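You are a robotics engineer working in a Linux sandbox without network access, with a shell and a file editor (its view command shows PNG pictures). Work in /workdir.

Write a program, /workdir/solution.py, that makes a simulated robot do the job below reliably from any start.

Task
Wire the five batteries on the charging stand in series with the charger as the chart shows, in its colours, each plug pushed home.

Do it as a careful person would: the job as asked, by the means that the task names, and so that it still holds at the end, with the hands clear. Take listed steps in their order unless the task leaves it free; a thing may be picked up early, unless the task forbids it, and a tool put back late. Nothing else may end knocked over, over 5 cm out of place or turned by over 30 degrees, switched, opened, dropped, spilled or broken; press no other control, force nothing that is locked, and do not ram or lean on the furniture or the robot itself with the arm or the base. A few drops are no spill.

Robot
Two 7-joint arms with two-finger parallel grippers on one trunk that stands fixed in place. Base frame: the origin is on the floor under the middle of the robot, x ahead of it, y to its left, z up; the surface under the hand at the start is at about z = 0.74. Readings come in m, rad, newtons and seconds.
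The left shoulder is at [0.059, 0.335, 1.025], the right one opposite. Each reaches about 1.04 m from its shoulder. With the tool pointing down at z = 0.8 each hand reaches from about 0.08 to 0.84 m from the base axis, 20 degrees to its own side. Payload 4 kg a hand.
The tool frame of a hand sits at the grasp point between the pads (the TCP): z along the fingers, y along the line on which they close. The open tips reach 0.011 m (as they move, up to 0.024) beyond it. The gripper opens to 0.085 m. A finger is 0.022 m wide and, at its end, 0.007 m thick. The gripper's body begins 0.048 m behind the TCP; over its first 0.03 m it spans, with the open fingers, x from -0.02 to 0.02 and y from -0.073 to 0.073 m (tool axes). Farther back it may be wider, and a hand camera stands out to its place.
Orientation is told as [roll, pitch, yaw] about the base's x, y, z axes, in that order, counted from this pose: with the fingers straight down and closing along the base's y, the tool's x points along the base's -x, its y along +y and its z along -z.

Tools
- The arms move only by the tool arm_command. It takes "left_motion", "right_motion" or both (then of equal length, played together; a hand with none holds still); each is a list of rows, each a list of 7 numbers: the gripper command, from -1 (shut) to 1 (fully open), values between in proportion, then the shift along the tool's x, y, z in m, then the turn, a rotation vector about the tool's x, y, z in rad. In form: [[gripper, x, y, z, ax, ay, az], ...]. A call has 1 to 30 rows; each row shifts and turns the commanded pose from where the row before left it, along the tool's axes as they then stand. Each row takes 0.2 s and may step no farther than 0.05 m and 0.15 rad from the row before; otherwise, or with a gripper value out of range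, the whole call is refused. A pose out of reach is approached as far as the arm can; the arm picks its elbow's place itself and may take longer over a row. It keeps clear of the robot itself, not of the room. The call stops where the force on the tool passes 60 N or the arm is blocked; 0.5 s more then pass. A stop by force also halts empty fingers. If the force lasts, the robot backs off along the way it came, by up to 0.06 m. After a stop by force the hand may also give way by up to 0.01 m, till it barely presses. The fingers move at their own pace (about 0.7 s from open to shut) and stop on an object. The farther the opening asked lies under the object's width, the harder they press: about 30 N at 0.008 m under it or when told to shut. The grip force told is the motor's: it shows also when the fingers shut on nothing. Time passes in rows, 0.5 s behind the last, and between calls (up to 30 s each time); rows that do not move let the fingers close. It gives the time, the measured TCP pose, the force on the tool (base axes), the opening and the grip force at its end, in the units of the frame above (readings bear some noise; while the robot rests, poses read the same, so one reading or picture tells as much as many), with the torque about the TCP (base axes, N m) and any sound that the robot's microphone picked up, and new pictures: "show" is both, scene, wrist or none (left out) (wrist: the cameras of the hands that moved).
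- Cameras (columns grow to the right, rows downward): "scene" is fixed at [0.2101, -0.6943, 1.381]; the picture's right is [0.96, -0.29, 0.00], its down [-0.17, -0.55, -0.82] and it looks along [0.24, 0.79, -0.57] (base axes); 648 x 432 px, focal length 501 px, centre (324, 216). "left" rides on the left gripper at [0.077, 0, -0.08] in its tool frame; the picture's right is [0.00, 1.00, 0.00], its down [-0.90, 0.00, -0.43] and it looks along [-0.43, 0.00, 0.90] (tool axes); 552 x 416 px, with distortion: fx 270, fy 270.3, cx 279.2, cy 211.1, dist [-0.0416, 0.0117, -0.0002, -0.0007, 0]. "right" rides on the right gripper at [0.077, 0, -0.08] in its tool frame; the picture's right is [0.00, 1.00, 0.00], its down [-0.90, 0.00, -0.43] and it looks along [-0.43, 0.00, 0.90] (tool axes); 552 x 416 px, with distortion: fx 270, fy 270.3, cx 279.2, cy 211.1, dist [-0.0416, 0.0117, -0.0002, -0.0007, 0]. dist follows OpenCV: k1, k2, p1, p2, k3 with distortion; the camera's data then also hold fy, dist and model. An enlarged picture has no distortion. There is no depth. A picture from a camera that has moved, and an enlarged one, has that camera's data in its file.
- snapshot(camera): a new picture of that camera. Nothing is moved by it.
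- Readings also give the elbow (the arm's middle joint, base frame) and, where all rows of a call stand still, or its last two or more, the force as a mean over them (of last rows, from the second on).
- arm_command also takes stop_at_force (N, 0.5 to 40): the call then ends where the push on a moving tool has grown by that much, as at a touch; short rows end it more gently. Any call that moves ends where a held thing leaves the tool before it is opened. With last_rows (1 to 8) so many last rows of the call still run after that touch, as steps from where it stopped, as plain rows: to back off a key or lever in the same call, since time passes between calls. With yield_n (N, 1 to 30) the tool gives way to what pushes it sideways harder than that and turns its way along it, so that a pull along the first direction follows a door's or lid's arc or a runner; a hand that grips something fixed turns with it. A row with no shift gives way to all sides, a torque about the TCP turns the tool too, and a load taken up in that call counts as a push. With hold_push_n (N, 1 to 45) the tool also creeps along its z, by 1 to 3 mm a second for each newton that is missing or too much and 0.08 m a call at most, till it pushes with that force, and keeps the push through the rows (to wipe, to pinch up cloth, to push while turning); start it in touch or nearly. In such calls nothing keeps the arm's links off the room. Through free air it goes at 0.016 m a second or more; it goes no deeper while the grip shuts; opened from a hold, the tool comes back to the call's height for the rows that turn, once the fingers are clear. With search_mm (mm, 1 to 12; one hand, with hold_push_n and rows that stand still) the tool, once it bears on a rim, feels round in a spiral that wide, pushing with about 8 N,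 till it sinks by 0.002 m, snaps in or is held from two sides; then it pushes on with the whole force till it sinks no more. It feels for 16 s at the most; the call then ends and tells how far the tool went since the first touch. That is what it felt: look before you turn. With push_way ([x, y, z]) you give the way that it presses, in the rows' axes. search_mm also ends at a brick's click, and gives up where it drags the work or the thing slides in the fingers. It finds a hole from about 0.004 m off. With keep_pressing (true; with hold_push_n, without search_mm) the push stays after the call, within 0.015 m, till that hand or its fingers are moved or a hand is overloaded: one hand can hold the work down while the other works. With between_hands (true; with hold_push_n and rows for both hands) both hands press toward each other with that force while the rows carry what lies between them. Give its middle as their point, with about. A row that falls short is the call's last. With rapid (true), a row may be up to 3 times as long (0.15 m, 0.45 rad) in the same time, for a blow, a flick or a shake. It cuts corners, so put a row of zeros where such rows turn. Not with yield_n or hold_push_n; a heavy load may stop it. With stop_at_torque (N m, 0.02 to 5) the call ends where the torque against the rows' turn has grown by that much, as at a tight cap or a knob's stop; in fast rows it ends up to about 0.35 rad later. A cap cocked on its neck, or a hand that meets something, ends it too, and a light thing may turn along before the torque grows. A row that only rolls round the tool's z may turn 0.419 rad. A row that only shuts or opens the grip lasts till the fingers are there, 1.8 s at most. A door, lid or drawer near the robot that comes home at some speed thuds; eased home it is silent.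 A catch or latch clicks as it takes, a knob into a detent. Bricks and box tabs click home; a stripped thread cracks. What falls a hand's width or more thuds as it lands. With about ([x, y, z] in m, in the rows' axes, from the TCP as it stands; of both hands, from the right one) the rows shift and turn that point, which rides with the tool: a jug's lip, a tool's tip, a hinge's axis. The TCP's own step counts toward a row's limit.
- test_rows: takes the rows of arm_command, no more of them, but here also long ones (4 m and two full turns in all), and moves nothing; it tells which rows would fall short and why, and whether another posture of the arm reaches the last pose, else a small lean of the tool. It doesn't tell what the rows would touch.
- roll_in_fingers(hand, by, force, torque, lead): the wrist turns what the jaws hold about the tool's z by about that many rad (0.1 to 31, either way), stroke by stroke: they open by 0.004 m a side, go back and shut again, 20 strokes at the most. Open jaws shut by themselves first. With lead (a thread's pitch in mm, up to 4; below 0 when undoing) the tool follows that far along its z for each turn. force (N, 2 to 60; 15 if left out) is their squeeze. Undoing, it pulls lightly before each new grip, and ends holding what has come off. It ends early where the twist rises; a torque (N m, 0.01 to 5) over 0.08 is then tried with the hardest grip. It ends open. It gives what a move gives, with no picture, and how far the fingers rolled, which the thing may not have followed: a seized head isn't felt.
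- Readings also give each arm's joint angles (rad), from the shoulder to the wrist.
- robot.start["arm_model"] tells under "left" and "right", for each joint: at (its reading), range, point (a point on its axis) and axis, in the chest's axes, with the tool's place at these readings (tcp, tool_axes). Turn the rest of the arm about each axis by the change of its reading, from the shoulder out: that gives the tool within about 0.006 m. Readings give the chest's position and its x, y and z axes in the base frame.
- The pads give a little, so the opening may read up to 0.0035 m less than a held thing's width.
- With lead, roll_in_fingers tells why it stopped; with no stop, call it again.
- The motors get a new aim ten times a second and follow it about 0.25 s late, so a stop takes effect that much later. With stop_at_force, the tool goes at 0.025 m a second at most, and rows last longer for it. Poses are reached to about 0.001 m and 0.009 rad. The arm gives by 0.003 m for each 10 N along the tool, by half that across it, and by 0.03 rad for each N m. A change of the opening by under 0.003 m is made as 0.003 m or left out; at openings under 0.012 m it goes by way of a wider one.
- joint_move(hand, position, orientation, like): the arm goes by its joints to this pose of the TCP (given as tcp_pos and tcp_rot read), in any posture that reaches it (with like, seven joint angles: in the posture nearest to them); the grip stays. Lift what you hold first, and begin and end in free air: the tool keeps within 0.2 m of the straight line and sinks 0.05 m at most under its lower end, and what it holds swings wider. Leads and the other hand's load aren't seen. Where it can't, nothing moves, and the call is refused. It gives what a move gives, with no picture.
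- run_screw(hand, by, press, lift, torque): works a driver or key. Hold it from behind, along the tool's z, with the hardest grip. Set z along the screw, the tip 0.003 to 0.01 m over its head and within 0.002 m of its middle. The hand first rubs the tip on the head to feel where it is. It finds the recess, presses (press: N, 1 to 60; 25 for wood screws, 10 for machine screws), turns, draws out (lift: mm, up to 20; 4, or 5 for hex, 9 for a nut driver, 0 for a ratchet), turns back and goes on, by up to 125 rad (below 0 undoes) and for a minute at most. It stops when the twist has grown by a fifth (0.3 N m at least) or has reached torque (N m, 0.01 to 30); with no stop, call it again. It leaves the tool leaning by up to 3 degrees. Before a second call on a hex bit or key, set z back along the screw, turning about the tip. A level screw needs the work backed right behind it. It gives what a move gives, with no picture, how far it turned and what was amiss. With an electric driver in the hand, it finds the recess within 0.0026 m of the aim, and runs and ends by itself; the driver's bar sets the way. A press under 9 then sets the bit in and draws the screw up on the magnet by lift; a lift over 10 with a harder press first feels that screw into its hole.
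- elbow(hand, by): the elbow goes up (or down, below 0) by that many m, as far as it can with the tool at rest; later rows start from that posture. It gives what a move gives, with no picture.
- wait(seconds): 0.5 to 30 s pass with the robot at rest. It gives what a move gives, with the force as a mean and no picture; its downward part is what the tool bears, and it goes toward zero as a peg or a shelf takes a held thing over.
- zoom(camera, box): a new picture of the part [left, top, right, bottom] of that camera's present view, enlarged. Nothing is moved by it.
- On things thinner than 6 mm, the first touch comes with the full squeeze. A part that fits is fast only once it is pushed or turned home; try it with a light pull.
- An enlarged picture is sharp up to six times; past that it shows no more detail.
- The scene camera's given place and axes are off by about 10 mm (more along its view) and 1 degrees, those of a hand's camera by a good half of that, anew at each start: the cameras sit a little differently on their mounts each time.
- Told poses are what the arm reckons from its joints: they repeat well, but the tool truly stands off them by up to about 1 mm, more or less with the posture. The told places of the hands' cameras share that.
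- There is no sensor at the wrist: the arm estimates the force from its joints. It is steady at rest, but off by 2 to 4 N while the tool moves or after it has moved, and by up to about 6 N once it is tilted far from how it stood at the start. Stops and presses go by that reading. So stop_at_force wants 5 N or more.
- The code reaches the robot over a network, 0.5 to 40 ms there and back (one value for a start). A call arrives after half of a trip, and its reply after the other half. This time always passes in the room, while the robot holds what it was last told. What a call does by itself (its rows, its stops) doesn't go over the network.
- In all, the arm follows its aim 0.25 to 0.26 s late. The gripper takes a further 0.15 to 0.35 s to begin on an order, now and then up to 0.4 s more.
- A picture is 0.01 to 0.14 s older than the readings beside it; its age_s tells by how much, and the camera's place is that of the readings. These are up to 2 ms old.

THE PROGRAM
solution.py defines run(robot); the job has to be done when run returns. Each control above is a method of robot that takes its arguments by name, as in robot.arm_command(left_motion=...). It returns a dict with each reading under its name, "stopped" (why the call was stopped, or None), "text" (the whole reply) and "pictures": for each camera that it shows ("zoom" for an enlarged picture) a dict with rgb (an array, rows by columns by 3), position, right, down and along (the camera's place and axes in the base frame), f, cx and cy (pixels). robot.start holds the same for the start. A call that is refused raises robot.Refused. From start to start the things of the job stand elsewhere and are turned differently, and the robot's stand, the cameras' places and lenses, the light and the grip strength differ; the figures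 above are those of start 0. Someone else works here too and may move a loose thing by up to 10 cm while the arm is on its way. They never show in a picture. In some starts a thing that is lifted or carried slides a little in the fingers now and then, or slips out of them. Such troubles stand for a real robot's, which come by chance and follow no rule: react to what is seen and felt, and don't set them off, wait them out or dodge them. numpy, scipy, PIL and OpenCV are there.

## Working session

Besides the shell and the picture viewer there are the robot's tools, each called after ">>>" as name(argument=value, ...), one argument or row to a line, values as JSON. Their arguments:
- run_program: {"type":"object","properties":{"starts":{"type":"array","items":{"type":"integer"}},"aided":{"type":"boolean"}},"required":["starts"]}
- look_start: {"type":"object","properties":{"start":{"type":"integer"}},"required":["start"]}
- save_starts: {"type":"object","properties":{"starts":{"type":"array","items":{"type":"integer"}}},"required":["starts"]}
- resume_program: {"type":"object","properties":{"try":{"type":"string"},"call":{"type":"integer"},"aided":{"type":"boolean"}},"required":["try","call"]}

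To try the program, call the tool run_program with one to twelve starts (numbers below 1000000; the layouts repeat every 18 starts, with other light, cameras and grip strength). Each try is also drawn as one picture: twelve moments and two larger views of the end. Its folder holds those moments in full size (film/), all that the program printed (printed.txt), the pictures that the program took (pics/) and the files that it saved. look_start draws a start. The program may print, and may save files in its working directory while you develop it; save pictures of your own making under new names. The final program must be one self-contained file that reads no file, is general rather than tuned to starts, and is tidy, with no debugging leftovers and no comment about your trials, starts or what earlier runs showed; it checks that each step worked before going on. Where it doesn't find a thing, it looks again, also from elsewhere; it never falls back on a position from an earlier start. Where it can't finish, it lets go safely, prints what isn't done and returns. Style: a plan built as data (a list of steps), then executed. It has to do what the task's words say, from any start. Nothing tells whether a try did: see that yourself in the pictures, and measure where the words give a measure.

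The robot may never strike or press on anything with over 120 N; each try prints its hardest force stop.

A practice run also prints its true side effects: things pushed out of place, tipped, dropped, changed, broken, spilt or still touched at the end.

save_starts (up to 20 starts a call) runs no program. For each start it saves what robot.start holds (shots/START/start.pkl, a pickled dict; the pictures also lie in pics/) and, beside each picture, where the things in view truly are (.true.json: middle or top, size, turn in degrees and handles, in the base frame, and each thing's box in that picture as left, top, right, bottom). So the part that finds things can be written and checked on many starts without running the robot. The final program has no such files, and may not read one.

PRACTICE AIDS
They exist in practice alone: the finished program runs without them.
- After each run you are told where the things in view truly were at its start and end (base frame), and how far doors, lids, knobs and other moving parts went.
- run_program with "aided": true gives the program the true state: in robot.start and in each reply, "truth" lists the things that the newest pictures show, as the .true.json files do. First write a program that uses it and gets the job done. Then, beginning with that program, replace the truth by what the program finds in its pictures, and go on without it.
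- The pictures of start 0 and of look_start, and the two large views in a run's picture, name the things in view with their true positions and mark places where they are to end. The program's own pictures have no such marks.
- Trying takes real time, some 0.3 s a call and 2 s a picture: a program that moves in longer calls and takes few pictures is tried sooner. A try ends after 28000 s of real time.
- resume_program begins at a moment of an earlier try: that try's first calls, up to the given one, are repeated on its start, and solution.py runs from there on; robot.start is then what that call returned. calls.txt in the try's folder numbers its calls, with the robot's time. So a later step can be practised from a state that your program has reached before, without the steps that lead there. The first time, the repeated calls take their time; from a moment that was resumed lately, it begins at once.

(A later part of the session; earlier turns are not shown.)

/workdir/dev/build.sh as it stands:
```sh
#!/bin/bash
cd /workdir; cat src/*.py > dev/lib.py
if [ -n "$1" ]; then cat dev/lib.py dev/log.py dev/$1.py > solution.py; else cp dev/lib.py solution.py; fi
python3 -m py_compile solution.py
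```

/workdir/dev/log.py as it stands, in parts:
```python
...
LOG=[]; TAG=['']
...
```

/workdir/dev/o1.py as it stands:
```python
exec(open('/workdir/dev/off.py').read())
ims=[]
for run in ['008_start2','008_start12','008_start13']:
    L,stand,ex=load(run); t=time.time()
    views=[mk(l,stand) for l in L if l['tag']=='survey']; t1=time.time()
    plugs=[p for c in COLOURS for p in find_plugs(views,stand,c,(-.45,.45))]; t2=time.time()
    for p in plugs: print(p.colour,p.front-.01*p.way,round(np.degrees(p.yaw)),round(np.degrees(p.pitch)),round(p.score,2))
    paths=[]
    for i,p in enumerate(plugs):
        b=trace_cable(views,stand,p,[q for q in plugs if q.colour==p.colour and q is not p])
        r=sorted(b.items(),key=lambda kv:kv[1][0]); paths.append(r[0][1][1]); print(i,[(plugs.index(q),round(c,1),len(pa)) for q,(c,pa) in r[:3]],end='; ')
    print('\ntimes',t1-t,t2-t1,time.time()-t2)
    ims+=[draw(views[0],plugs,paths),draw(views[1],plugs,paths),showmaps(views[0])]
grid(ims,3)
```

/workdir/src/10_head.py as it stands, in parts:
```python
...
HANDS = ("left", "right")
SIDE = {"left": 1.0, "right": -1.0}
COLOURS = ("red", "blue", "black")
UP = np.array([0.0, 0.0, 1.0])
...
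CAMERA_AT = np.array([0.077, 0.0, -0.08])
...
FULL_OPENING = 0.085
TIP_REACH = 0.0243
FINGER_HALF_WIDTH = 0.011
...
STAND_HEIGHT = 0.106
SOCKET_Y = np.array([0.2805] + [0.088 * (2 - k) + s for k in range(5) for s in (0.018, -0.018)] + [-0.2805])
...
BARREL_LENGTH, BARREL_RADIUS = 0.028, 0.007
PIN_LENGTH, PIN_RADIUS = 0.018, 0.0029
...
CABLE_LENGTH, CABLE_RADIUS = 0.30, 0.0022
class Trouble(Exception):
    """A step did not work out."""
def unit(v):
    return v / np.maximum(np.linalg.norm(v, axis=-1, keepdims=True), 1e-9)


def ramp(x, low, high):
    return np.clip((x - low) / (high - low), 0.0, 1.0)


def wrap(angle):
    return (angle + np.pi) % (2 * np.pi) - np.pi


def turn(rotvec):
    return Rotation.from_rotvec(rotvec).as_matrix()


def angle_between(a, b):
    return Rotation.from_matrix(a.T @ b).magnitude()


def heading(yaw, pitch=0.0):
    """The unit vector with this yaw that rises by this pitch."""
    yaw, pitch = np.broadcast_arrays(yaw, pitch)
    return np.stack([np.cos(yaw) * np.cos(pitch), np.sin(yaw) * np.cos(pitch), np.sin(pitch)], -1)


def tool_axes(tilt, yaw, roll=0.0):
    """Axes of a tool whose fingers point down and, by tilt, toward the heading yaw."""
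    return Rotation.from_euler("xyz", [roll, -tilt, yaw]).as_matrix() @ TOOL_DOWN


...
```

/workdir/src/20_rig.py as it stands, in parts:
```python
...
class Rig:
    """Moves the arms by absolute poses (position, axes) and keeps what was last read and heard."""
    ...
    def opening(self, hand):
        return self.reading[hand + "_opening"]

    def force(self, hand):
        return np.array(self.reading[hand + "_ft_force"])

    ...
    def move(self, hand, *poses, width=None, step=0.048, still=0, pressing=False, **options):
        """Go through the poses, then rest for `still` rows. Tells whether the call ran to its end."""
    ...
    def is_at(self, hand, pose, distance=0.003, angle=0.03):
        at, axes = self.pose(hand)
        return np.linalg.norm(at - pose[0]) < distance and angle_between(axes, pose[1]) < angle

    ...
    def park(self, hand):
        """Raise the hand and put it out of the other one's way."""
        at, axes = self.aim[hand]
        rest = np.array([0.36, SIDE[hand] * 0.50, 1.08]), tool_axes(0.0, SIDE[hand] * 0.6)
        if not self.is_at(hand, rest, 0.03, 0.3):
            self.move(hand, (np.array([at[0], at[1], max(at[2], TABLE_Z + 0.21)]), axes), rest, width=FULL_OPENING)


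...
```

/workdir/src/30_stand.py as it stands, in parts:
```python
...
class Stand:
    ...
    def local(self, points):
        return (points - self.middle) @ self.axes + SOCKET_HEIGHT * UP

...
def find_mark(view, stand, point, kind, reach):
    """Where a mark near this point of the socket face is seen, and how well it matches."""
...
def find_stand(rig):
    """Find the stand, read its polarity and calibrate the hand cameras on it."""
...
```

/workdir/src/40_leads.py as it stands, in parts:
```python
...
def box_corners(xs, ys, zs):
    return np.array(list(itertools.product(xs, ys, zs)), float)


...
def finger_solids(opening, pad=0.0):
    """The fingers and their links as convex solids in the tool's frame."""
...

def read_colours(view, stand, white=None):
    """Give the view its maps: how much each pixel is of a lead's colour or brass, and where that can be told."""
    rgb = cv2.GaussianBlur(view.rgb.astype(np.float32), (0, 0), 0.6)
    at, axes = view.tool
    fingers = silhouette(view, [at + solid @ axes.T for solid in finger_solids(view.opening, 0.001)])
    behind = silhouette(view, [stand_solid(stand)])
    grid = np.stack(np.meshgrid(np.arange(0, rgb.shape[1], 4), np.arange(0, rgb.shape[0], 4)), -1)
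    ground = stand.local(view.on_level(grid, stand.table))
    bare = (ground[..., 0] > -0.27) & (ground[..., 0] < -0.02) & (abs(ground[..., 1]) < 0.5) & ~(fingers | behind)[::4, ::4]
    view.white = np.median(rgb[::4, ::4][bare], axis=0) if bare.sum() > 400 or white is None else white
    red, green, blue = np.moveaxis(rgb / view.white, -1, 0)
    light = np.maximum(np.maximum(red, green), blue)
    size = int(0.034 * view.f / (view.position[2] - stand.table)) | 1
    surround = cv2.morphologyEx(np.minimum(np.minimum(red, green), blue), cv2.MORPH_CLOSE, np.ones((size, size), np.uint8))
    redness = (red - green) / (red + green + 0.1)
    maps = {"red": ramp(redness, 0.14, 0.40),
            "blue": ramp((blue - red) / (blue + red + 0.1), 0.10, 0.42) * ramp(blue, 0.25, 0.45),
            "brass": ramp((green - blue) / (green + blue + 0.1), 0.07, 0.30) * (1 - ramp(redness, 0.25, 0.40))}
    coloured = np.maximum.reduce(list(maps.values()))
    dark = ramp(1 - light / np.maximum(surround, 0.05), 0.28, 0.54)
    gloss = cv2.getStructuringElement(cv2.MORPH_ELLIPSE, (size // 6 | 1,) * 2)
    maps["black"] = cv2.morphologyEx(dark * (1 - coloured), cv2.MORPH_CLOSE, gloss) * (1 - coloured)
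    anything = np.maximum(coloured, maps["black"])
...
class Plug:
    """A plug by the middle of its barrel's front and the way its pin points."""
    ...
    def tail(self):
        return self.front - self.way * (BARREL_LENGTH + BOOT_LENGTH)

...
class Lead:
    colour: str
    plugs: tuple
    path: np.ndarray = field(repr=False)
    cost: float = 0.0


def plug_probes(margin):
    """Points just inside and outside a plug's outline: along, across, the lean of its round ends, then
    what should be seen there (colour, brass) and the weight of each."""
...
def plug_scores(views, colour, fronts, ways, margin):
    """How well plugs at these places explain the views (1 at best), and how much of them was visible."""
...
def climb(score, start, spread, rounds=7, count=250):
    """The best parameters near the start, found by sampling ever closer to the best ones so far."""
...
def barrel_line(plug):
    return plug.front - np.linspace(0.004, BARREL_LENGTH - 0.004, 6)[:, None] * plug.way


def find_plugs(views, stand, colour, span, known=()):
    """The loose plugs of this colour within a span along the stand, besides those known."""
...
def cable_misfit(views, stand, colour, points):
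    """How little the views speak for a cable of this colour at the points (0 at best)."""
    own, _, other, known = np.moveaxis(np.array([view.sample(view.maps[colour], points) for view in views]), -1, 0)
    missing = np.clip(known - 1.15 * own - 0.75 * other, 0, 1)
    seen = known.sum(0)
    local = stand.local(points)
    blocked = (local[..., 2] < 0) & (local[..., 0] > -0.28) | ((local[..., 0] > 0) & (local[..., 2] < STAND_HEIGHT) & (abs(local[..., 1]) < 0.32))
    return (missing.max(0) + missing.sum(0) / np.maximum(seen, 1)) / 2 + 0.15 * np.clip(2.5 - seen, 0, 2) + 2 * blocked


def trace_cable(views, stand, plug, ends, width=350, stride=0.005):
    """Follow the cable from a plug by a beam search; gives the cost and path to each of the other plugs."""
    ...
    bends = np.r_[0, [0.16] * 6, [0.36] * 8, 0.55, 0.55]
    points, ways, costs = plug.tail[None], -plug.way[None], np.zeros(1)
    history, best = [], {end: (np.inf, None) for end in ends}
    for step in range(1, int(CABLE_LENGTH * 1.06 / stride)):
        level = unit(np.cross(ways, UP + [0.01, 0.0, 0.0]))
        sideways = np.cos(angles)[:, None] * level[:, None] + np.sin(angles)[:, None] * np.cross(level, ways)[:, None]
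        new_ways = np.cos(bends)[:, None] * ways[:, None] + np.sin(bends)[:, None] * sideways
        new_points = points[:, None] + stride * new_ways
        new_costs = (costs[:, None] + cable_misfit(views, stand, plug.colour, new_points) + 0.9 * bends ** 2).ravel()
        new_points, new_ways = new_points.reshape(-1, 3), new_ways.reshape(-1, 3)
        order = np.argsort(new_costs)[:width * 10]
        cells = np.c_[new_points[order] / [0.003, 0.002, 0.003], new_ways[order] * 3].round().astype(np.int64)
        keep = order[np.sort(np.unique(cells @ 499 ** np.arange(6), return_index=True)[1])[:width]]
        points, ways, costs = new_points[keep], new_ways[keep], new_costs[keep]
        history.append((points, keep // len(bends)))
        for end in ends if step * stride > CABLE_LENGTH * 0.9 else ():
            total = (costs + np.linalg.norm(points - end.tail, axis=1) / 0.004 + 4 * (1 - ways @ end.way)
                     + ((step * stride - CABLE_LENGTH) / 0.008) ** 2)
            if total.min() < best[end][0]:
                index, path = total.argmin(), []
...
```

View /workdir/pics/m.png

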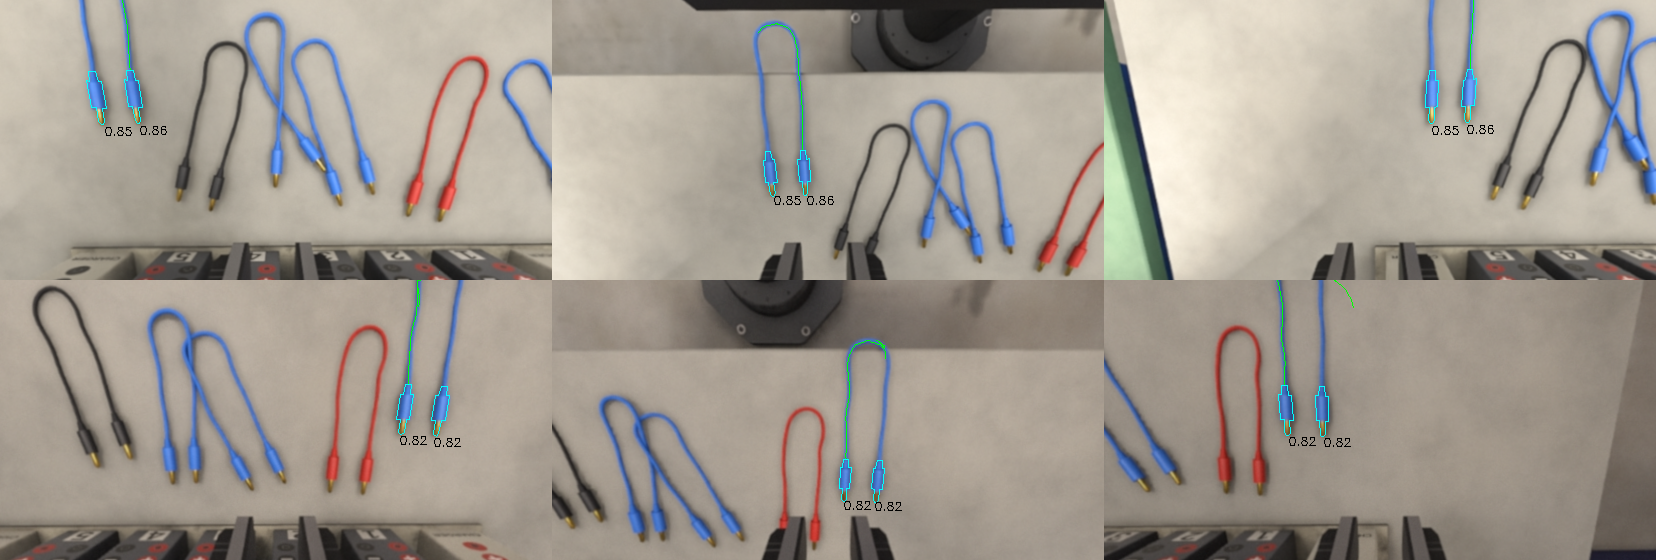

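```bash
cd /workdir; python3 - <<'EOF'
p='src/40_leads.py'; s=open(p).read()
s=s.replace('''    blocked = (local[..., 2] < 0) & (local[..., 0] > -0.28) | ((local[..., 0] > 0) & (local[..., 2] < STAND_HEIGHT) & (abs(local[..., 1]) < 0.32))
    return (missing.max(0) + missing.sum(0) / np.maximum(seen, 1)) / 2 + 0.15 * np.clip(2.5 - seen, 0, 2) + 2 * blocked
''','''    in_stand = (local[..., 0] > 0) & (local[..., 2] < STAND_HEIGHT) & (abs(local[..., 1]) < 0.32)
    sunk = np.maximum(-local[..., 2], 0) * np.where(local[..., 0] > -0.28, 300, 10)
    unseen = np.clip(2.5 - seen, 0, 2) * (0.12 + 2 * abs(local[..., 2]))
    return (missing.max(0) + missing.sum(0) / np.maximum(seen, 1)) / 2 + unseen + sunk + 2 * in_stand
''')
s=s.replace('''        new_costs = (costs[:, None] + cable_misfit(views, stand, plug.colour, new_points) + 0.9 * bends ** 2).ravel()
        new_points, new_ways = new_points.reshape(-1, 3), new_ways.reshape(-1, 3)
        order = np.argsort(new_costs)[:width * 10]
''','''        new_costs = costs[:, None] + cable_misfit(views, stand, plug.colour, new_points) + 0.9 * bends ** 2
        new_costs = (new_costs + 0.15 * new_ways[..., 2] ** 2).ravel()
        new_points, new_ways = new_points.reshape(-1, 3), new_ways.reshape(-1, 3)
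        to_go = np.min([np.linalg.norm(new_points - end.tail, axis=1) for end in ends], axis=0) if ends else 0.0
        order = np.argsort(new_costs + np.maximum(to_go + step * stride - CABLE_LENGTH, 0) / 0.004)[:width * 10]
''')
s+='''def pairings(plugs):
    """All ways to join some of the plugs in pairs."""
    if len(plugs) < 2:
        yield []
        return
    first, rest = plugs[0], plugs[1:]
    yield from pairings(rest)
    for other in rest:
        for pairs in pairings([plug for plug in rest if plug is not other]):
            yield [(first, other)] + pairs


def join_plugs(views, stand, plugs):
    """The leads that best explain these plugs of one colour, each with its margin over any other pairing."""
    plugs = sorted(plugs, key=lambda plug: -plug.score)[:9]
    if len(plugs) < 2:
        return []
    traces = {plug: trace_cable(views, stand, plug, [end for end in plugs if end is not plug]) for plug in plugs}

    def cost(a, b):
        low, high = sorted([traces[a][b][0], traces[b][a][0]])
        return low + 0.3 * min(high - low, 15)

    ranked = sorted(((sum(cost(*pair) - UNJOINED_COST for pair in pairs), pairs) for pairs in pairings(plugs)),
                    key=lambda option: option[0])
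    leads = []
    for a, b in ranked[0][1]:
        rival = next(total for total, pairs in ranked if (a, b) not in pairs)
        path = traces[a][b][1] if traces[a][b][0] < traces[b][a][0] else traces[b][a][1][::-1]
        leads.append(Lead(a.colour, (a, b), path, rival - ranked[0][0]))
    return leads


@dataclass
class Scene:
    """What one survey showed."""
    views: list
    plugs: list
    leads: list

    def lead_of(self, plug):
        return next((lead for lead in self.leads if plug in lead.plugs), None)

    def in_socket(self, index):
        return next((plug for plug in self.plugs if plug.socket == index), None)

    def free_leads(self, colour):
        return [lead for lead in self.leads if lead.colour == colour and all(p.socket is None for p in lead.plugs)]

    def obstacles(self, without):
        """All that lies around but this plug, as balls: their middles, radii and how hard they are to push aside."""
        balls = [np.zeros((0, 5))]
        for plug in self.plugs:
            for start, end, radius in [] if plug is without else [(-0.037, -0.029, 0.0038), (-0.023, -0.005, BARREL_RADIUS),
                                                                 (0.002, 0.016, PIN_RADIUS)]:
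                line = plug.front + np.arange(start, end + 0.001, 0.003)[:, None] * plug.way
                balls.append(np.c_[line, np.tile([radius, 3.0 if radius == BARREL_RADIUS else 1.5], (len(line), 1))])
        for lead in self.leads:
            path = lead.path[4:] if lead.plugs[0] is without else lead.path[:-4] if lead.plugs[1] is without else lead.path
            line = np.vstack([path, (path[1:] + path[:-1]) / 2])
            balls.append(np.c_[line, np.tile([CABLE_RADIUS, 1.0], (len(line), 1))])
        return np.vstack(balls)


def read_scene(views, stand, seated, span):
    """The plugs and leads within a span along the stand; `seated` gives the colour in each filled socket."""
    plugs, leads = [], []
    for colour in COLOURS:
        home = [Plug(colour, stand.socket(k), stand.inward, 1.0, k) for k, c in seated.items()
                if c == colour and span[0] < SOCKET_Y[k] < span[1]]
        found = home + find_plugs(views, stand, colour, span, home)
        plugs += found
        leads += join_plugs(views, stand, found)
    return Scene(views, plugs, leads)


'''
s=s.replace('''    path: np.ndarray = field(repr=False)
    cost: float = 0.0
''','''    path: np.ndarray = field(repr=False)
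    margin: float = 0.0

    def other(self, plug):
        return self.plugs[plug is self.plugs[0]]
''')
s=s.replace('''def pairings(plugs):''','''UNJOINED_COST = 45.0


def pairings(plugs):''')
s=s.replace('''def read_colours(view, stand, white=None):
    """Give the view its maps: how much each pixel is of a lead's colour or brass, and where that can be told."""
''','''def read_colours(view, stand, white=None):
    """Give the view its maps: how much each pixel is of a lead's colour or brass, and where that can be told.

    The table's own colour counts as white. A close view of a held plug is given that white from outside.
    """
''')
s=s.replace('''if bare.sum() > 400 or white is None else white''','''if white is None else white''')
s=s.replace('''    size = int(0.034 * view.f / (view.position[2] - stand.table)) | 1
    surround = cv2.morphologyEx(np.minimum(np.minimum(red, green), blue), cv2.MORPH_CLOSE, np.ones((size, size), np.uint8))
''','''    size = int(0.034 * view.f / (view.position[2] - stand.table)) | 1 if white is None else 19
    surround = cv2.morphologyEx(np.minimum(np.minimum(red, green), blue), cv2.MORPH_CLOSE, np.ones((size, size), np.uint8))
    if white is not None:
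        surround = np.full_like(surround, 0.75)
''')
open(p,'w').write(s)
EOF
cat > src/50_grasp.py <<'EOF'
# ---------------------------------------------------------------- grasps

GRASP_TILT = 0.30       # of the fingers against a plug's normal, so that the hand stays clear of the stand
GRASP_BACK = 0.017      # from the barrel's front to where it is held
GRASP_DEPTH = 0.0212    # from the TCP along the fingers to the plug's axis
CARRY_HEIGHT = 0.095


@dataclass
class Grasp:
    """A way to take a plug. `direct` tells whether it can go into a socket without being laid down first."""
    hand: str
    tilt: float
    back: float
    width: float
    shift: float
    reverse: bool
    direct: bool
    cost: float = 0.0

    def pose(self, stand, plug):
        axes = tool_axes(self.tilt, plug.yaw + np.pi * self.reverse)
        at = plug.front - self.back * plug.way - GRASP_DEPTH * axes[:, 2] + self.shift * axes[:, 1]
        lowest = at[2] - TIP_REACH * np.cos(self.tilt) - FINGER_HALF_WIDTH * abs(np.sin(self.tilt))
        return at + UP * max(stand.table + 0.0007 - lowest, 0.0), axes


def in_tool(pose, plug):
    """The plug in the frame of a tool at this pose."""
    return Plug(plug.colour, (plug.front - pose[0]) @ pose[1], plug.way @ pose[1], plug.score)


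def in_room(pose, held):
    return Plug(held.colour, pose[0] + pose[1] @ held.front, pose[1] @ held.way, held.score)


def hold_tilt(held):
    """The tool's tilt at which a held plug lies level."""
    return float(np.arctan2(held.way[2], -held.way[0]))


def pose_for(held, front, yaw, tilt=None):
    """The tool pose that puts a held plug's front at a point, level and with this heading."""
    axes = tool_axes(hold_tilt(held) if tilt is None else tilt, 0.0)
    way = axes @ held.way
    axes = turn([0.0, 0.0, yaw - np.arctan2(way[1], way[0])]) @ axes
    return front - axes @ held.front, axes


def strain(hand, pose):
    """How far a pose is beyond the easy reach of an arm: 0 within it, 1 at its limit."""
    at, axes = pose
    wrist = at - 0.31 * axes[:, 2] - np.array([0.059, SIDE[hand] * 0.335, 1.025])
    stretch = np.linalg.norm(wrist)
    outward = SIDE[hand] * wrap(np.arctan2(-axes[1, 0], -axes[0, 0]) - np.arctan2(wrist[1], wrist[0]))
    return max(0.0, (stretch - 0.66) / 0.055, (0.30 - stretch) / 0.048, (-0.3 - outward) / 0.9, (outward - 2.2) / 0.9)


def hits_stand(stand, pose, width):
    """Whether the fingers, the gripper's body or its camera would touch the stand or the table."""
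    body = [box_corners([-0.045, 0.0, 0.075], [-0.045, 0.0, 0.045], [-0.085]), CAMERA_AT + box_corners(*[[-0.022, 0.022]] * 3)]
    solids = finger_solids(width, 0.001) + body
    points = np.vstack([(a[:, None] + a[None]).reshape(-1, 3) / 2 for a in solids])
    inward, left, height = stand.local(pose[0] + points @ pose[1].T).T
    beside = abs(left) < 0.338
    return bool((beside & ((inward > -0.001) & (height < STAND_HEIGHT + 0.004) | (inward > -0.016) & (height < 0.007))).any()
                or (height < -0.002).any())


def crowding(stand, balls, pose, width):
    """How much is in the way of fingers that come down to this pose and shut."""
    x, y, z = ((balls[:, :3] - pose[0]) @ pose[1]).T
    radius, hardness = balls[:, 3] + 0.001, balls[:, 4]
    low = 0.25 + 0.75 * ramp(balls[:, 2] - stand.table, 0.03, 0.012)
    along = np.minimum(FINGER_HALF_WIDTH + radius - abs(x), TIP_REACH + radius - z)
    under = np.minimum(along, 0.0037 + radius - abs(abs(y) - width / 2 - 0.0037))
    pinched = np.minimum(along, np.minimum(width / 2 - abs(y), z - 0.008))
    trapped = np.minimum(along, width / 2 - abs(y))
    brushed = np.minimum(0.02 + radius - abs(x), np.minimum(0.008 - z, 0.03 - z - abs(y)))
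    harm = hardness * low * np.maximum(ramp(under, 0, 0.003), ramp(pinched, 0, 0.002))
    return float((harm + 0.15 * ramp(trapped, 0, 0.003) + 0.03 * ramp(brushed, 0, 0.01)).sum()) / 4


def rank_grasps(stand, scene, plug, socket):
    """The ways to take a plug that is meant for this socket, the best first."""
    balls = scene.obstacles(plug)
    balls = balls[np.linalg.norm(balls[:, :2] - plug.middle[:2], axis=1) < 0.09]
    leans = [(plug.pitch + lean, False, True) for lean in (GRASP_TILT, 0.2, 0.42)]
    leans += [(0.05, False, False), (-0.15, False, False), (0.1, True, False), (0.35, True, False)]
    grasps = []
    for (tilt, reverse, fits), back in itertools.product(leans, (GRASP_BACK, 0.021, 0.013, 0.008)):
        options = [Grasp("", tilt, back, width, shift, reverse, fits and back > 0.015)
                   for width, shift in [(0.024, 0), (0.019, 0), (0.021, 0.0015), (0.021, -0.0015), (0.026, 0.004), (0.026, -0.004)]]
        for option in options:
            option.cost = crowding(stand, balls, option.pose(stand, plug), option.width) + 0.1 * (option.width < 0.02) + 25 * abs(option.shift)
        grasp = min(options, key=lambda option: option.cost)
        pose = grasp.pose(stand, plug)
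        if not -0.6 < tilt < 0.62 or hits_stand(stand, pose, grasp.width):
            continue
        for hand in HANDS:
            take = strain(hand, pose)
            give = strain(hand, pose_for(in_tool(pose, plug), stand.socket(socket), stand.yaw)) if grasp.direct else 9.0
            direct = give < 1
            cost = (grasp.cost + take + (give + abs(tilt - plug.pitch - GRASP_TILT) if direct else 3.0 + 0.5 * reverse)
                    + 30 * abs(back - GRASP_BACK) - 0.3 * SIDE[hand] * SOCKET_Y[socket])
            if take < 1:
                grasps.append(Grasp(hand, tilt, back, grasp.width, grasp.shift, reverse, direct, cost))
    return sorted(grasps, key=lambda grasp: grasp.cost)


def resting_place(stand, scene, plug, held, hand, socket):
    """The tool pose that lays a held plug down in the clear, near its socket and pointing at the stand if it can."""
    balls, lead = scene.obstacles(plug), scene.lead_of(plug)
    partner = lead.other(plug) if lead else None
    tilt = float(np.clip(wrap(hold_tilt(held) + np.pi * (held.way[0] > 0)), -0.3, 0.55))
    best = None
    for inward, left, yaw in itertools.product(np.arange(-0.17, -0.05, 0.02), np.arange(-0.3, 0.31, 0.02), (0, 0.6, -0.6, 1.3, -1.3)):
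        front = stand.at(inward, SOCKET_Y[socket] + left, BARREL_RADIUS + 0.001)
        spot = Plug(plug.colour, front, heading(stand.yaw + yaw))
        if abs(SOCKET_Y[socket] + left) > 0.42 or (partner and partner.socket is not None and np.linalg.norm(partner.tail - spot.tail) > 0.22):
            continue
        at, axes = pose_for(held, front, spot.yaw, tilt)
        laid = in_room((at, axes), held)
        lowest = min(at[2] - TIP_REACH * np.cos(tilt) - FINGER_HALF_WIDTH * abs(np.sin(tilt)),
                     (laid.front + PIN_LENGTH * laid.way)[2] - PIN_RADIUS, laid.tail[2] - PIN_RADIUS)
        pose = at + UP * max(stand.table + 0.001 - lowest, 0.0), axes
        cost = 4 * abs(left) + 0.7 * abs(yaw) + 3 * abs(inward + 0.08) + strain(hand, pose)
        if strain(hand, pose) < 0.9 and (best is None or cost < best[0]):
            room = np.linalg.norm(balls[:, None, :2] - barrel_line(spot)[None, :, :2], axis=2).min(initial=1.0)
            cost += 4 * ramp(room, 0.035, 0.008)
            if (best is None or cost < best[0]) and not hits_stand(stand, pose, 0.03):
                best = cost, pose
    return best and best[1]


HELD_BOX = (215, 195, 345, 345)


def see_held(view, held):
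    """Measure where the plug really sits between the fingers, given where it is thought to be."""
    middle, tilt = held.front - GRASP_BACK * held.way, hold_tilt(held)

    def placed(trials):
        ways = np.stack([-np.cos(trials[:, 3]), trials[:, 4], np.sin(trials[:, 3])], 1)
        return trials[:, :3] + GRASP_BACK * unit(ways), unit(ways)

    def score(trials):
        fronts, ways = placed(trials)
        at, axes = view.tool
        drift = np.linalg.norm((trials[:, :4] - start[:4]) / [0.004, 0.001, 0.003, 0.1], axis=1) + abs(trials[:, 4]) / 0.03
        return plug_scores([view], held.colour, at + fronts @ axes.T, ways @ axes.T, margin)[0] - 0.02 * drift

    start = np.array([middle[0], 0.0, middle[2], tilt, 0.0])
    margin = 0.0018
    best, _ = climb(score, start, [0.004, 0.001, 0.003, 0.12, 0.01], 8, 500)
    margin = 0.0007
    best, value = climb(score, best, [0.001, 0.0005, 0.001, 0.03, 0.01], 8, 400)
    fronts, ways = placed(best[None])
    return Plug(held.colour, fronts[0], ways[0], value)


EOF
cat > src/60_job.py <<'EOF'
# ---------------------------------------------------------------- the plan

@dataclass
class Step:
    """Join two sockets with a lead of this colour, which was last seen at `near` along the stand."""
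    colour: str
    sockets: tuple
    near: float = 0.0


def socket_name(stand, index):
    owner = "the charger" if index in (0, 11) else f"battery {(index + 1) // 2}"
    return f"{'plus' if stand.plus[index] else 'minus'} of {owner}"


def chart_steps(stand):
    """The chart: red from the charger's plus to plus of 1, blue from each minus to the next plus,
    black from minus of 5 to the charger's minus."""
    plus = [k for k in range(1, 11) if stand.plus[k]]
    minus = [k for k in range(1, 11) if not stand.plus[k]]
    return ([Step("red", (0, plus[0]))] + [Step("blue", pair) for pair in zip(minus, plus[1:])]
            + [Step("black", (minus[-1], 11))])


def build_plan(stand, scene):
    """The chart's steps, each given a lead, in the order that least covers the leads still to be taken."""
    steps = chart_steps(stand)
    leads = [lead for colour in COLOURS for lead in scene.free_leads(colour)]
    if [lead.colour for lead in leads] != [step.colour for step in steps]:
        for step in steps:
            step.near = float(SOCKET_Y[list(step.sockets)].mean())
        return steps
    spots = [stand.local(np.array([plug.middle for plug in lead.plugs])) for lead in leads]
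    spans = [SOCKET_Y[list(step.sockets)] for step in steps]

    def hindrance(early, step, lead):
        """What the loop of an earlier step costs a lead that goes to a later one."""
        high, low = spans[early]
        under = ramp(np.minimum(high - spots[lead][:, 1], spots[lead][:, 1] - low), -0.035, -0.005) * ramp(spots[lead][:, 0], -0.22, -0.17)
        route = sorted([spots[lead][:, 1].mean(), spans[step].mean()])
        return 3 * under.min() + under.max() + ramp(min(high, route[1]) - max(low, route[0]), 0.0, 0.05)

    table = np.array([[[hindrance(early, step, lead) for lead in range(6)] for step in range(6)] for early in range(6)])
    travel = np.array([[(spot[:, 1].mean() - span.mean()) ** 2 / 0.12 ** 2 for spot in spots] for span in spans])
    taken = ((0, *blues, 5) for blues in itertools.permutations(range(1, 5)))
    share, order = min(itertools.product(taken, itertools.permutations(range(6))), key=lambda option: sum(
        travel[step, option[0][step]] + table[list(option[1][:n]), step, option[0][step]].sum() for n, step in enumerate(option[1])))
    for step, lead in zip(steps, share):
        step.near = float(spots[lead][:, 1].mean())
    return [steps[k] for k in order]


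# ---------------------------------------------------------------- doing it

STANDOFF = 0.026
SURE_MARGIN = 4.0


class Job:
    def __init__(self, robot):
        self.rig = Rig(robot)
        self.stand = None
        self.seated = {}
        self.hand = "right"
        self.white = {}
        self.failures = []

    def use(self, hand):
        """Work on with this hand; the other one makes room."""
        if hand != self.hand:
            self.rig.park(self.hand)
            self.hand = hand
        return hand

    def travel(self, pose, width=FULL_OPENING, still=2):
        """Take the empty hand to a pose, passing above the stand and the leads."""
        rig, hand = self.rig, self.hand
        at, axes = rig.aim[hand]
        safe = self.stand.table + 0.17
        route = [(p + UP * (safe - p[2]), a) for p, a in [(at, axes), pose] if p[2] < safe]
        if angle_between(axes, pose[1]) > 1.5:
            route.insert(int(at[2] < safe), ((at + pose[0]) / 2 * [1, 1, 0] + UP * max(safe, at[2]), tool_axes(0.0, SIDE[hand] * 0.5)))
        rig.move(hand, *route, pose, width=width, still=still)
        return rig.is_at(hand, pose)

    def look(self, inward, left, height, tilt):
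        """A view from a camera at this place over the table."""
        stand, hand = self.stand, self.hand
        for give in np.arange(0.0, 0.6, 0.05):
            axes = tool_axes(tilt + give, stand.yaw + SIDE[hand] * 0.1)
            pose = stand.at(inward - 0.15 * give, left, height - 0.1 * give) - axes @ CAMERA_AT, axes
            if strain(hand, pose) < 0.8:
                break
        self.travel(pose)
        view = read_colours(self.rig.view(hand), stand)
        self.white[hand] = view.white
        return view

    def views_around(self, left, wide=0.11):
        if SIDE[self.hand] * left < -0.06:
            self.use(HANDS[left < 0])
        places = [(-0.15, left + wide, 0.34, -0.25), (-0.27, left, 0.33, -0.08), (-0.15, left - wide, 0.34, -0.25)]
        if self.stand.local(self.rig.aim[self.hand][0])[1] < left:
            places.reverse()
        return [self.look(*place) for place in places]

    def survey(self, left=None):
        """The scene around this place along the stand, or all of it."""
        if left is None:
            views = [view for side in (SIDE[self.hand], -SIDE[self.hand]) for view in self.views_around(side * 0.19, 0.13)]
            return read_scene(views, self.stand, self.seated, (-0.5, 0.5))
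        return read_scene(self.views_around(left), self.stand, self.seated, (left - 0.3, left + 0.3))

    def closer_look(self, scene, lead):
        """The scene again, with more views from nearer and from other sides of a lead that is in doubt."""
        inward, left, _ = self.stand.local(lead.path).mean(0)
        views = scene.views + [self.look(inward + a, left + b, 0.24, tilt) for a, b, tilt in [(-0.07, 0.07, -0.05), (0.02, -0.05, -0.35)]]
        return read_scene(views, self.stand, self.seated, (left - 0.35, left + 0.35))

    def choose(self, step, scene):
        """The next plug to move for this step, its socket and the grasp, or None if no such plug is seen."""
        empty = [k for k in step.sockets if k not in self.seated]
        if len(empty) == 1:
            first = scene.in_socket(next(k for k in step.sockets if k in self.seated))
            lead = scene.lead_of(first)
            options = [(lead.other(first), empty[0], 0.0)] if lead and lead.other(first).socket is None else []
        else:
            options = []
            for lead in scene.free_leads(step.colour):
                plugs = sorted(lead.plugs, key=lambda plug: -self.stand.local(plug.tail - 0.06 * plug.way)[1])
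                lefts = [self.stand.local(plug.middle)[1] for plug in plugs]
                for k, (plug, socket) in enumerate(zip(plugs, step.sockets)):
                    leading = (1 - 2 * k) * (SOCKET_Y[list(step.sockets)].mean() - np.mean(lefts))
                    options.append((plug, socket, 25 * abs(np.mean(lefts) - step.near) - float(np.clip(8 * leading, -0.6, 0.6))))
        ranked = []
        for plug, socket, cost in options:
            for grasp in rank_grasps(self.stand, scene, plug, socket):
                tried = sum(np.linalg.norm(plug.front - place) < 0.012 and (1.0 + (old.hand == grasp.hand) + 2 * (
                    abs(old.tilt - grasp.tilt) < 0.05) + (old.back == grasp.back)) for place, old in self.failures)
                ranked.append((cost + grasp.cost + 0.7 * tried + 0.15 * (grasp.hand != self.hand), plug, socket, grasp))
        return min(ranked, key=lambda option: option[0])[1:] if ranked else None

    def spot_again(self, plug):
        """Look at the plug from just above it; its exact place, if it still lies where it lay."""
        view = read_colours(self.rig.view(self.hand), self.stand)

        def score(trials):
            ways = heading(trials[:, 2], plug.pitch)
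            fronts = np.c_[trials[:, :2], np.full(len(trials), plug.middle[2])] + ways * BARREL_LENGTH / 2
            return plug_scores([view], plug.colour, fronts, ways, 0.0014)[0] - 8 * np.linalg.norm(trials[:, :2] - plug.middle[:2], axis=1)

        best, value = climb(score, [*plug.middle[:2], plug.yaw], [0.0015, 0.0015, 0.05])
        if value < min(0.45, plug.score - 0.25) or np.linalg.norm(best[:2] - plug.middle[:2]) > 0.005:
            raise Trouble("the plug is no longer where it was seen")
        way = heading(best[2], plug.pitch)
        return Plug(plug.colour, np.r_[best[:2], plug.middle[2]] + way * BARREL_LENGTH / 2, way, value)

    def let_go(self):
        """Open the fingers a little and draw them back the way they came."""
        rig, hand = self.rig, self.hand
        rig.move(hand, width=max(0.023, rig.width[hand]))
        at, axes = rig.aim[hand]
        rig.move(hand, (at - 0.07 * axes[:, 2], axes), step=0.024)

    def holds(self):
        return 0.0105 < self.rig.opening(self.hand) < 0.0165

    def take(self, plug, grasp):
        """Grip the plug and lift it; gives its place in the tool's frame."""
        rig, stand, hand = self.rig, self.stand, self.use(grasp.hand)
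        at, axes = grasp.pose(stand, plug)
        if not self.travel((at - 0.075 * axes[:, 2], axes), grasp.width):
            raise Trouble("the hand does not get above the plug")
        plug = self.spot_again(plug)
        at, axes = grasp.pose(stand, plug)
        rig.move(hand, (at - 0.022 * axes[:, 2], axes), step=0.02)
        rig.move(hand, (at, axes), step=0.004, stop_at_force=8)
        if not rig.is_at(hand, (at, axes), 0.005):
            self.let_go()
            raise Trouble("the fingers do not get down beside the plug")
        rig.move(hand, width=0.0)
        held = in_tool(rig.pose(hand), plug)
        held.front[1] = 0.0
        if not 0.008 < rig.opening(hand) < 0.022:
            self.let_go()
            raise Trouble("the fingers did not shut on the plug")
        lifted = at - 0.03 * axes[:, 2]
        top = max(stand.table + CARRY_HEIGHT + at[2] - plug.middle[2], lifted[2])
        rig.move(hand, (lifted, axes), (np.r_[lifted[:2], top], axes), step=0.015)
        if rig.opening(hand) < 0.008:
            self.let_go()
            raise Trouble("the plug slipped out of the fingers")
        return held

    def carry(self, pose):
        """Take the held plug over the other leads to above a pose, then down to it."""
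        rig, hand = self.rig, self.hand
        at, axes = rig.aim[hand]
        height = max(self.stand.table + CARRY_HEIGHT + GRASP_DEPTH, pose[0][2])
        route = [(np.r_[at[:2], height], axes)] if at[2] < height - 0.01 else []
        rig.move(hand, *route, (np.r_[pose[0][:2], height], pose[1]), pose, step=0.022, still=3)
        if rig.opening(hand) < 0.008:
            raise Trouble("the plug slipped out of the fingers")
        if not rig.is_at(hand, pose):
            raise Trouble("the hand does not get there with the plug")

    def lay_down(self, scene, plug, held, socket):
        """Put the held plug on a clear part of the table, so that it can be taken anew."""
        rig, hand = self.rig, self.hand
        pose = resting_place(self.stand, scene, plug, held, hand, socket)
        try:
            if pose and rig.opening(hand) > 0.003:
                self.carry((pose[0] + 0.015 * UP, pose[1]))
                rig.move(hand, pose, step=0.004, stop_at_force=7)
        finally:
            self.let_go()

    def measure(self, held, socket):
        """From in front of the socket: where the plug sits in the fingers, and where the hole is."""
        stand, hand = self.stand, self.hand
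        view = read_colours(self.rig.view(hand, HELD_BOX), stand, self.white[hand])
        seen = see_held(view, held)
        hole, match = find_mark(view, stand, stand.socket(socket), "rim", 0.003)
        return seen, hole if match > 0.55 else stand.socket(socket)

    def depth(self, held, hole):
        """How far the held plug's pin is in its socket."""
        return float((in_room(self.rig.pose(self.hand), held).front - hole) @ self.stand.inward) + PIN_LENGTH

    def insert(self, held, socket):
        """Push the held plug into the socket; tells whether it was heard to snap home."""
        rig, stand, hand = self.rig, self.stand, self.hand

        def pose_at(depth):
            return pose_for(held, hole + (depth - PIN_LENGTH) * stand.inward, stand.yaw)

        hole = stand.socket(socket)
        self.carry(pose_at(-STANDOFF))
        seen, hole = self.measure(held, socket)
        rig.move(hand, pose_at(-0.003), step=0.012, still=1)
        rig.move(hand, pose_at(0.018), step=0.003, stop_at_force=11, pressing=True)
        if self.depth(held, hole) < 0.006:
            rig.move(hand, pose_at(-STANDOFF), step=0.012)
            raise Trouble("the pin did not find the hole")
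        for reach in (0.028, 0.032, 0.036, 0.040):
            rig.move(hand, pose_at(reach), step=0.004, pressing=True)
            snapped = "snap" in rig.heard
            if snapped or self.depth(held, hole) > PIN_LENGTH + 0.003 or -rig.force(hand) @ stand.inward > 30:
                break
        rig.move(hand, rig.pose(hand), step=0.008, pressing=True)
        self.let_go()
        return snapped

    def move_plug(self, scene, plug, socket, grasp):
        held = self.take(plug, grasp)
        try:
            if not grasp.direct or not self.holds():
                raise Trouble("the plug has to be taken anew")
            self.insert(held, socket)
        except Trouble:
            self.lay_down(scene, plug, held, socket)
            raise
        self.seated[socket] = plug.colour

    def wire(self, step):
        """Carry out one step of the plan."""
        middle = float(SOCKET_Y[list(step.sockets)].mean())
        lost = False
        for _ in range(12):
            missing = [k for k in step.sockets if k not in self.seated]
            if not missing:
                return
            scene = self.survey(None if lost else (middle + step.near) / 2 if len(missing) == 2 else middle)
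            choice = self.choose(step, scene)
            if choice and scene.lead_of(choice[0]).margin < SURE_MARGIN:
                scene = self.closer_look(scene, scene.lead_of(choice[0]))
                choice = self.choose(step, scene)
            lost = choice is None
            if choice:
                try:
                    self.move_plug(scene, *choice)
                except Trouble as trouble:
                    print(f"{step.colour} lead: {trouble}; trying again")
                    self.failures.append((choice[0].front, choice[2]))
        raise Trouble("gave up")

    def do(self):
        self.stand = find_stand(self.rig)
        for step in build_plan(self.stand, self.survey()):
            try:
                self.wire(step)
            except Trouble as trouble:
                print(trouble)
        self.rig.park(self.hand)


def run(robot):
    Job(robot).do()
EOF
cat > dev/t2.py <<'EOF'
import traceback
def _f(p): return '%s%s(%.3f,%.3f,%.3f y%d p%d s%.2f)'%(p.colour[:3],'' if p.socket is None else '@%d'%p.socket,*p.front,np.degrees(p.yaw),np.degrees(p.pitch),p.score)
EX={'scenes':[],'held':[]}; JOB=[None]; LINES=[]; NCALL=[0]
def P(*a):
    LINES.append('[%5.0fs c%d v%d] '%(JOB[0].rig.reading['time'],NCALL[0],len(LOG))+' '.join(map(str,a)))
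_print=print
def print(*a): P('PRINT',*a); _print(*a)
def wrapf(owner,name,before=None,after=None):
    f=owner[name] if isinstance(owner,dict) else getattr(owner,name)
    def g(*a,**k):
        if before: before(*a,**k)
        t=time.process_time(); r=f(*a,**k)
        if after: after(r,time.process_time()-t,*a,**k)
        return r
    owner.__setitem__(name,g) if isinstance(owner,dict) else setattr(owner,name,g)
G=globals()
def _scene(r,t,views,stand,seated,span):
    EX['scenes'].append(dict(views=[v.n for v in views],seated=dict(seated),span=span))
    P('scene%d'%(len(EX['scenes'])-1),'%.1fs'%t,' | '.join(_f(l.plugs[0])+'-'+_f(l.plugs[1])+' m%.0f'%l.margin for l in r.leads),'LONE',[_f(p) for p in r.plugs if not r.lead_of(p)])
wrapf(G,'read_scene',after=_scene)
wrapf(G,'build_plan',after=lambda r,t,*a:P('plan %.1fs'%t,[(s.colour,s.sockets,round(s.near,2)) for s in r]))
wrapf(G,'find_stand',after=lambda r,t,*a:(EX.update(stand=(r.middle,r.yaw,r.plus)),P('stand',r.middle,round(r.yaw,4))))
def _held(r,t,view,held):
    EX['held'].append(dict(view=view.n,white=view.white,held=(held.colour,held.front,held.way)))
    P('held%d'%(len(EX['held'])-1),held.colour,'dtip',np.round((r.front+.018*r.way-held.front-.018*held.way)*1e3,1),'dtilt %.3f dyaw %.3f score %.2f'%(hold_tilt(r)-hold_tilt(held),r.way[1],r.score))
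wrapf(G,'see_held',after=_held)
wrapf(Job,'measure',after=lambda r,t,s,held,k:P('hole',k,np.round((r[1]-s.stand.socket(k))*1e3,1)))
wrapf(Job,'move_plug',before=lambda s,sc,p,k,g:P('MOVE',_f(p),'->',k,g.hand,'tilt %.2f back %.3f w %.3f sh %.4f rev %d dir %d cost %.2f'%(g.tilt,g.back,g.width,g.shift,g.reverse,g.direct,g.cost)))
wrapf(Job,'spot_again',after=lambda r,t,s,p:P('again',np.round((r.front-p.front)*1e3,1),'%.2f %.2f'%(r.yaw-p.yaw,r.score)))
wrapf(Job,'insert',after=lambda r,t,*a:P('inserted snap',r))
def _mv(r,t,s,h,*poses,**k):
    off=poses and not s.is_at(h,poses[-1])
    if k.get('pressing') or not r or off or s.heard or k.get('width')==0 or 'hold_push_n' in k:
        P('  mv',h[0],'err',np.round((s.pose(h)[0]-(poses[-1][0] if poses else s.aim[h][0]))*1e3,1),'F',s.force(h),'op',s.opening(h),'gf',s.reading[h+'_grasp_force'],(s.reading['stopped'] or '')[:70],s.heard,s.reading[h+'_joint angles'] if off and not k.get('pressing') else '')
wrapf(Rig,'move',after=_mv)
class Count:
    def __init__(s,r): s._r=r; s.start=r.start; s.Refused=r.Refused
    def __getattr__(s,n):
        f=getattr(s._r,n)
        def g(*a,**k): NCALL[0]+=1; return f(*a,**k)
        return g
def run(robot):
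    t=time.time()
    JOB[0]=Job(Count(robot))
    try: JOB[0].do()
    except Exception: P(traceback.format_exc()); _print(traceback.format_exc()[-600:])
    finally:
        P('real',round(time.time()-t)); _print('seated',len(JOB[0].seated),'real',round(time.time()-t))
        open('log.txt','w').write('\n'.join(LINES)+'\n'); pickle.dump((LOG,EX),open('log.pkl','wb'))
EOF
python3 dev/o1.py | grep -v '^red\|^blue\|^black' | cut -c1-420; dev/build.sh t2
```

```text
0 [(1, 3.1, 60)]; 1 [(0, 3.1, 60)]; 2 [(3, 1.9, 60), (7, 58.2, 61), (4, 58.9, 61)]; 3 [(2, 2.1, 60), (7, 48.2, 61), (4, 48.6, 62)]; 4 [(7, 2.6, 60), (5, 29.5, 60), (6, 36.1, 60)]; 5 [(6, 2.1, 60), (4, 34.5, 60), (7, 38.1, 60)]; 6 [(5, 2.1, 60), (4, 27.9, 60), (7, 31.8, 60)]; 7 [(4, 2.5, 60), (5, 26.5, 62), (6, 33.7, 62)]; 8 [(9, 3.8, 61), (6, 64.3, 59), (5, 73.9, 59)]; 9 [(8, 3.4, 60), (6, 61.2, 62), (5, 70.9, 62)]; 
times 1.2817661762237549 6.413422584533691 6.112562417984009
0 [(1, 3.8, 60)]; 1 [(0, 3.7, 60)]; 2 [(3, 7.4, 60), (4, 60.6, 62), (9, 65.4, 62)]; 3 [(2, 7.5, 60), (4, 50.9, 62), (9, 55.5, 62)]; 4 [(9, 2.2, 60), (8, 11.9, 63), (6, 19.5, 62)]; 5 [(7, 2.2, 60), (6, 69.3, 60), (8, 79.2, 60)]; 6 [(8, 2.3, 60), (9, 15.0, 59), (4, 18.3, 59)]; 7 [(5, 2.1, 60), (6, 61.5, 60), (8, 71.0, 60)]; 8 [(6, 2.5, 60), (9, 22.2, 60), (4, 27.1, 61)]; 9 [(4, 2.4, 60), (8, 16.8, 62), (6, 26.2, 62)]; 
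times 1.1116669178009033 5.466140985488892 6.435704231262207
0 [(1, 5.9, 60)]; 1 [(0, 5.7, 60)]; 2 [(3, 4.8, 60), (4, 57.7, 61), (5, 68.6, 61)]; 3 [(2, 4.9, 60), (4, 48.0, 62), (5, 58.9, 62)]; 4 [(5, 2.2, 60), (7, 8.3, 59), (8, 11.5, 59)]; 5 [(4, 2.6, 60), (7, 23.4, 60), (8, 31.2, 60)]; 6 [(9, 2.7, 60), (8, 58.6, 61), (7, 66.5, 61)]; 7 [(8, 2.3, 60), (4, 8.2, 59), (5, 15.1, 59)]; 8 [(7, 2.3, 60), (5, 12.4, 62), (4, 22.6, 61)]; 9 [(6, 3.1, 61), (8, 69.1, 61), (7, 77.0, 61)]; 10
times 0.2905080318450928 5.292363882064819 6.2466676235198975
```

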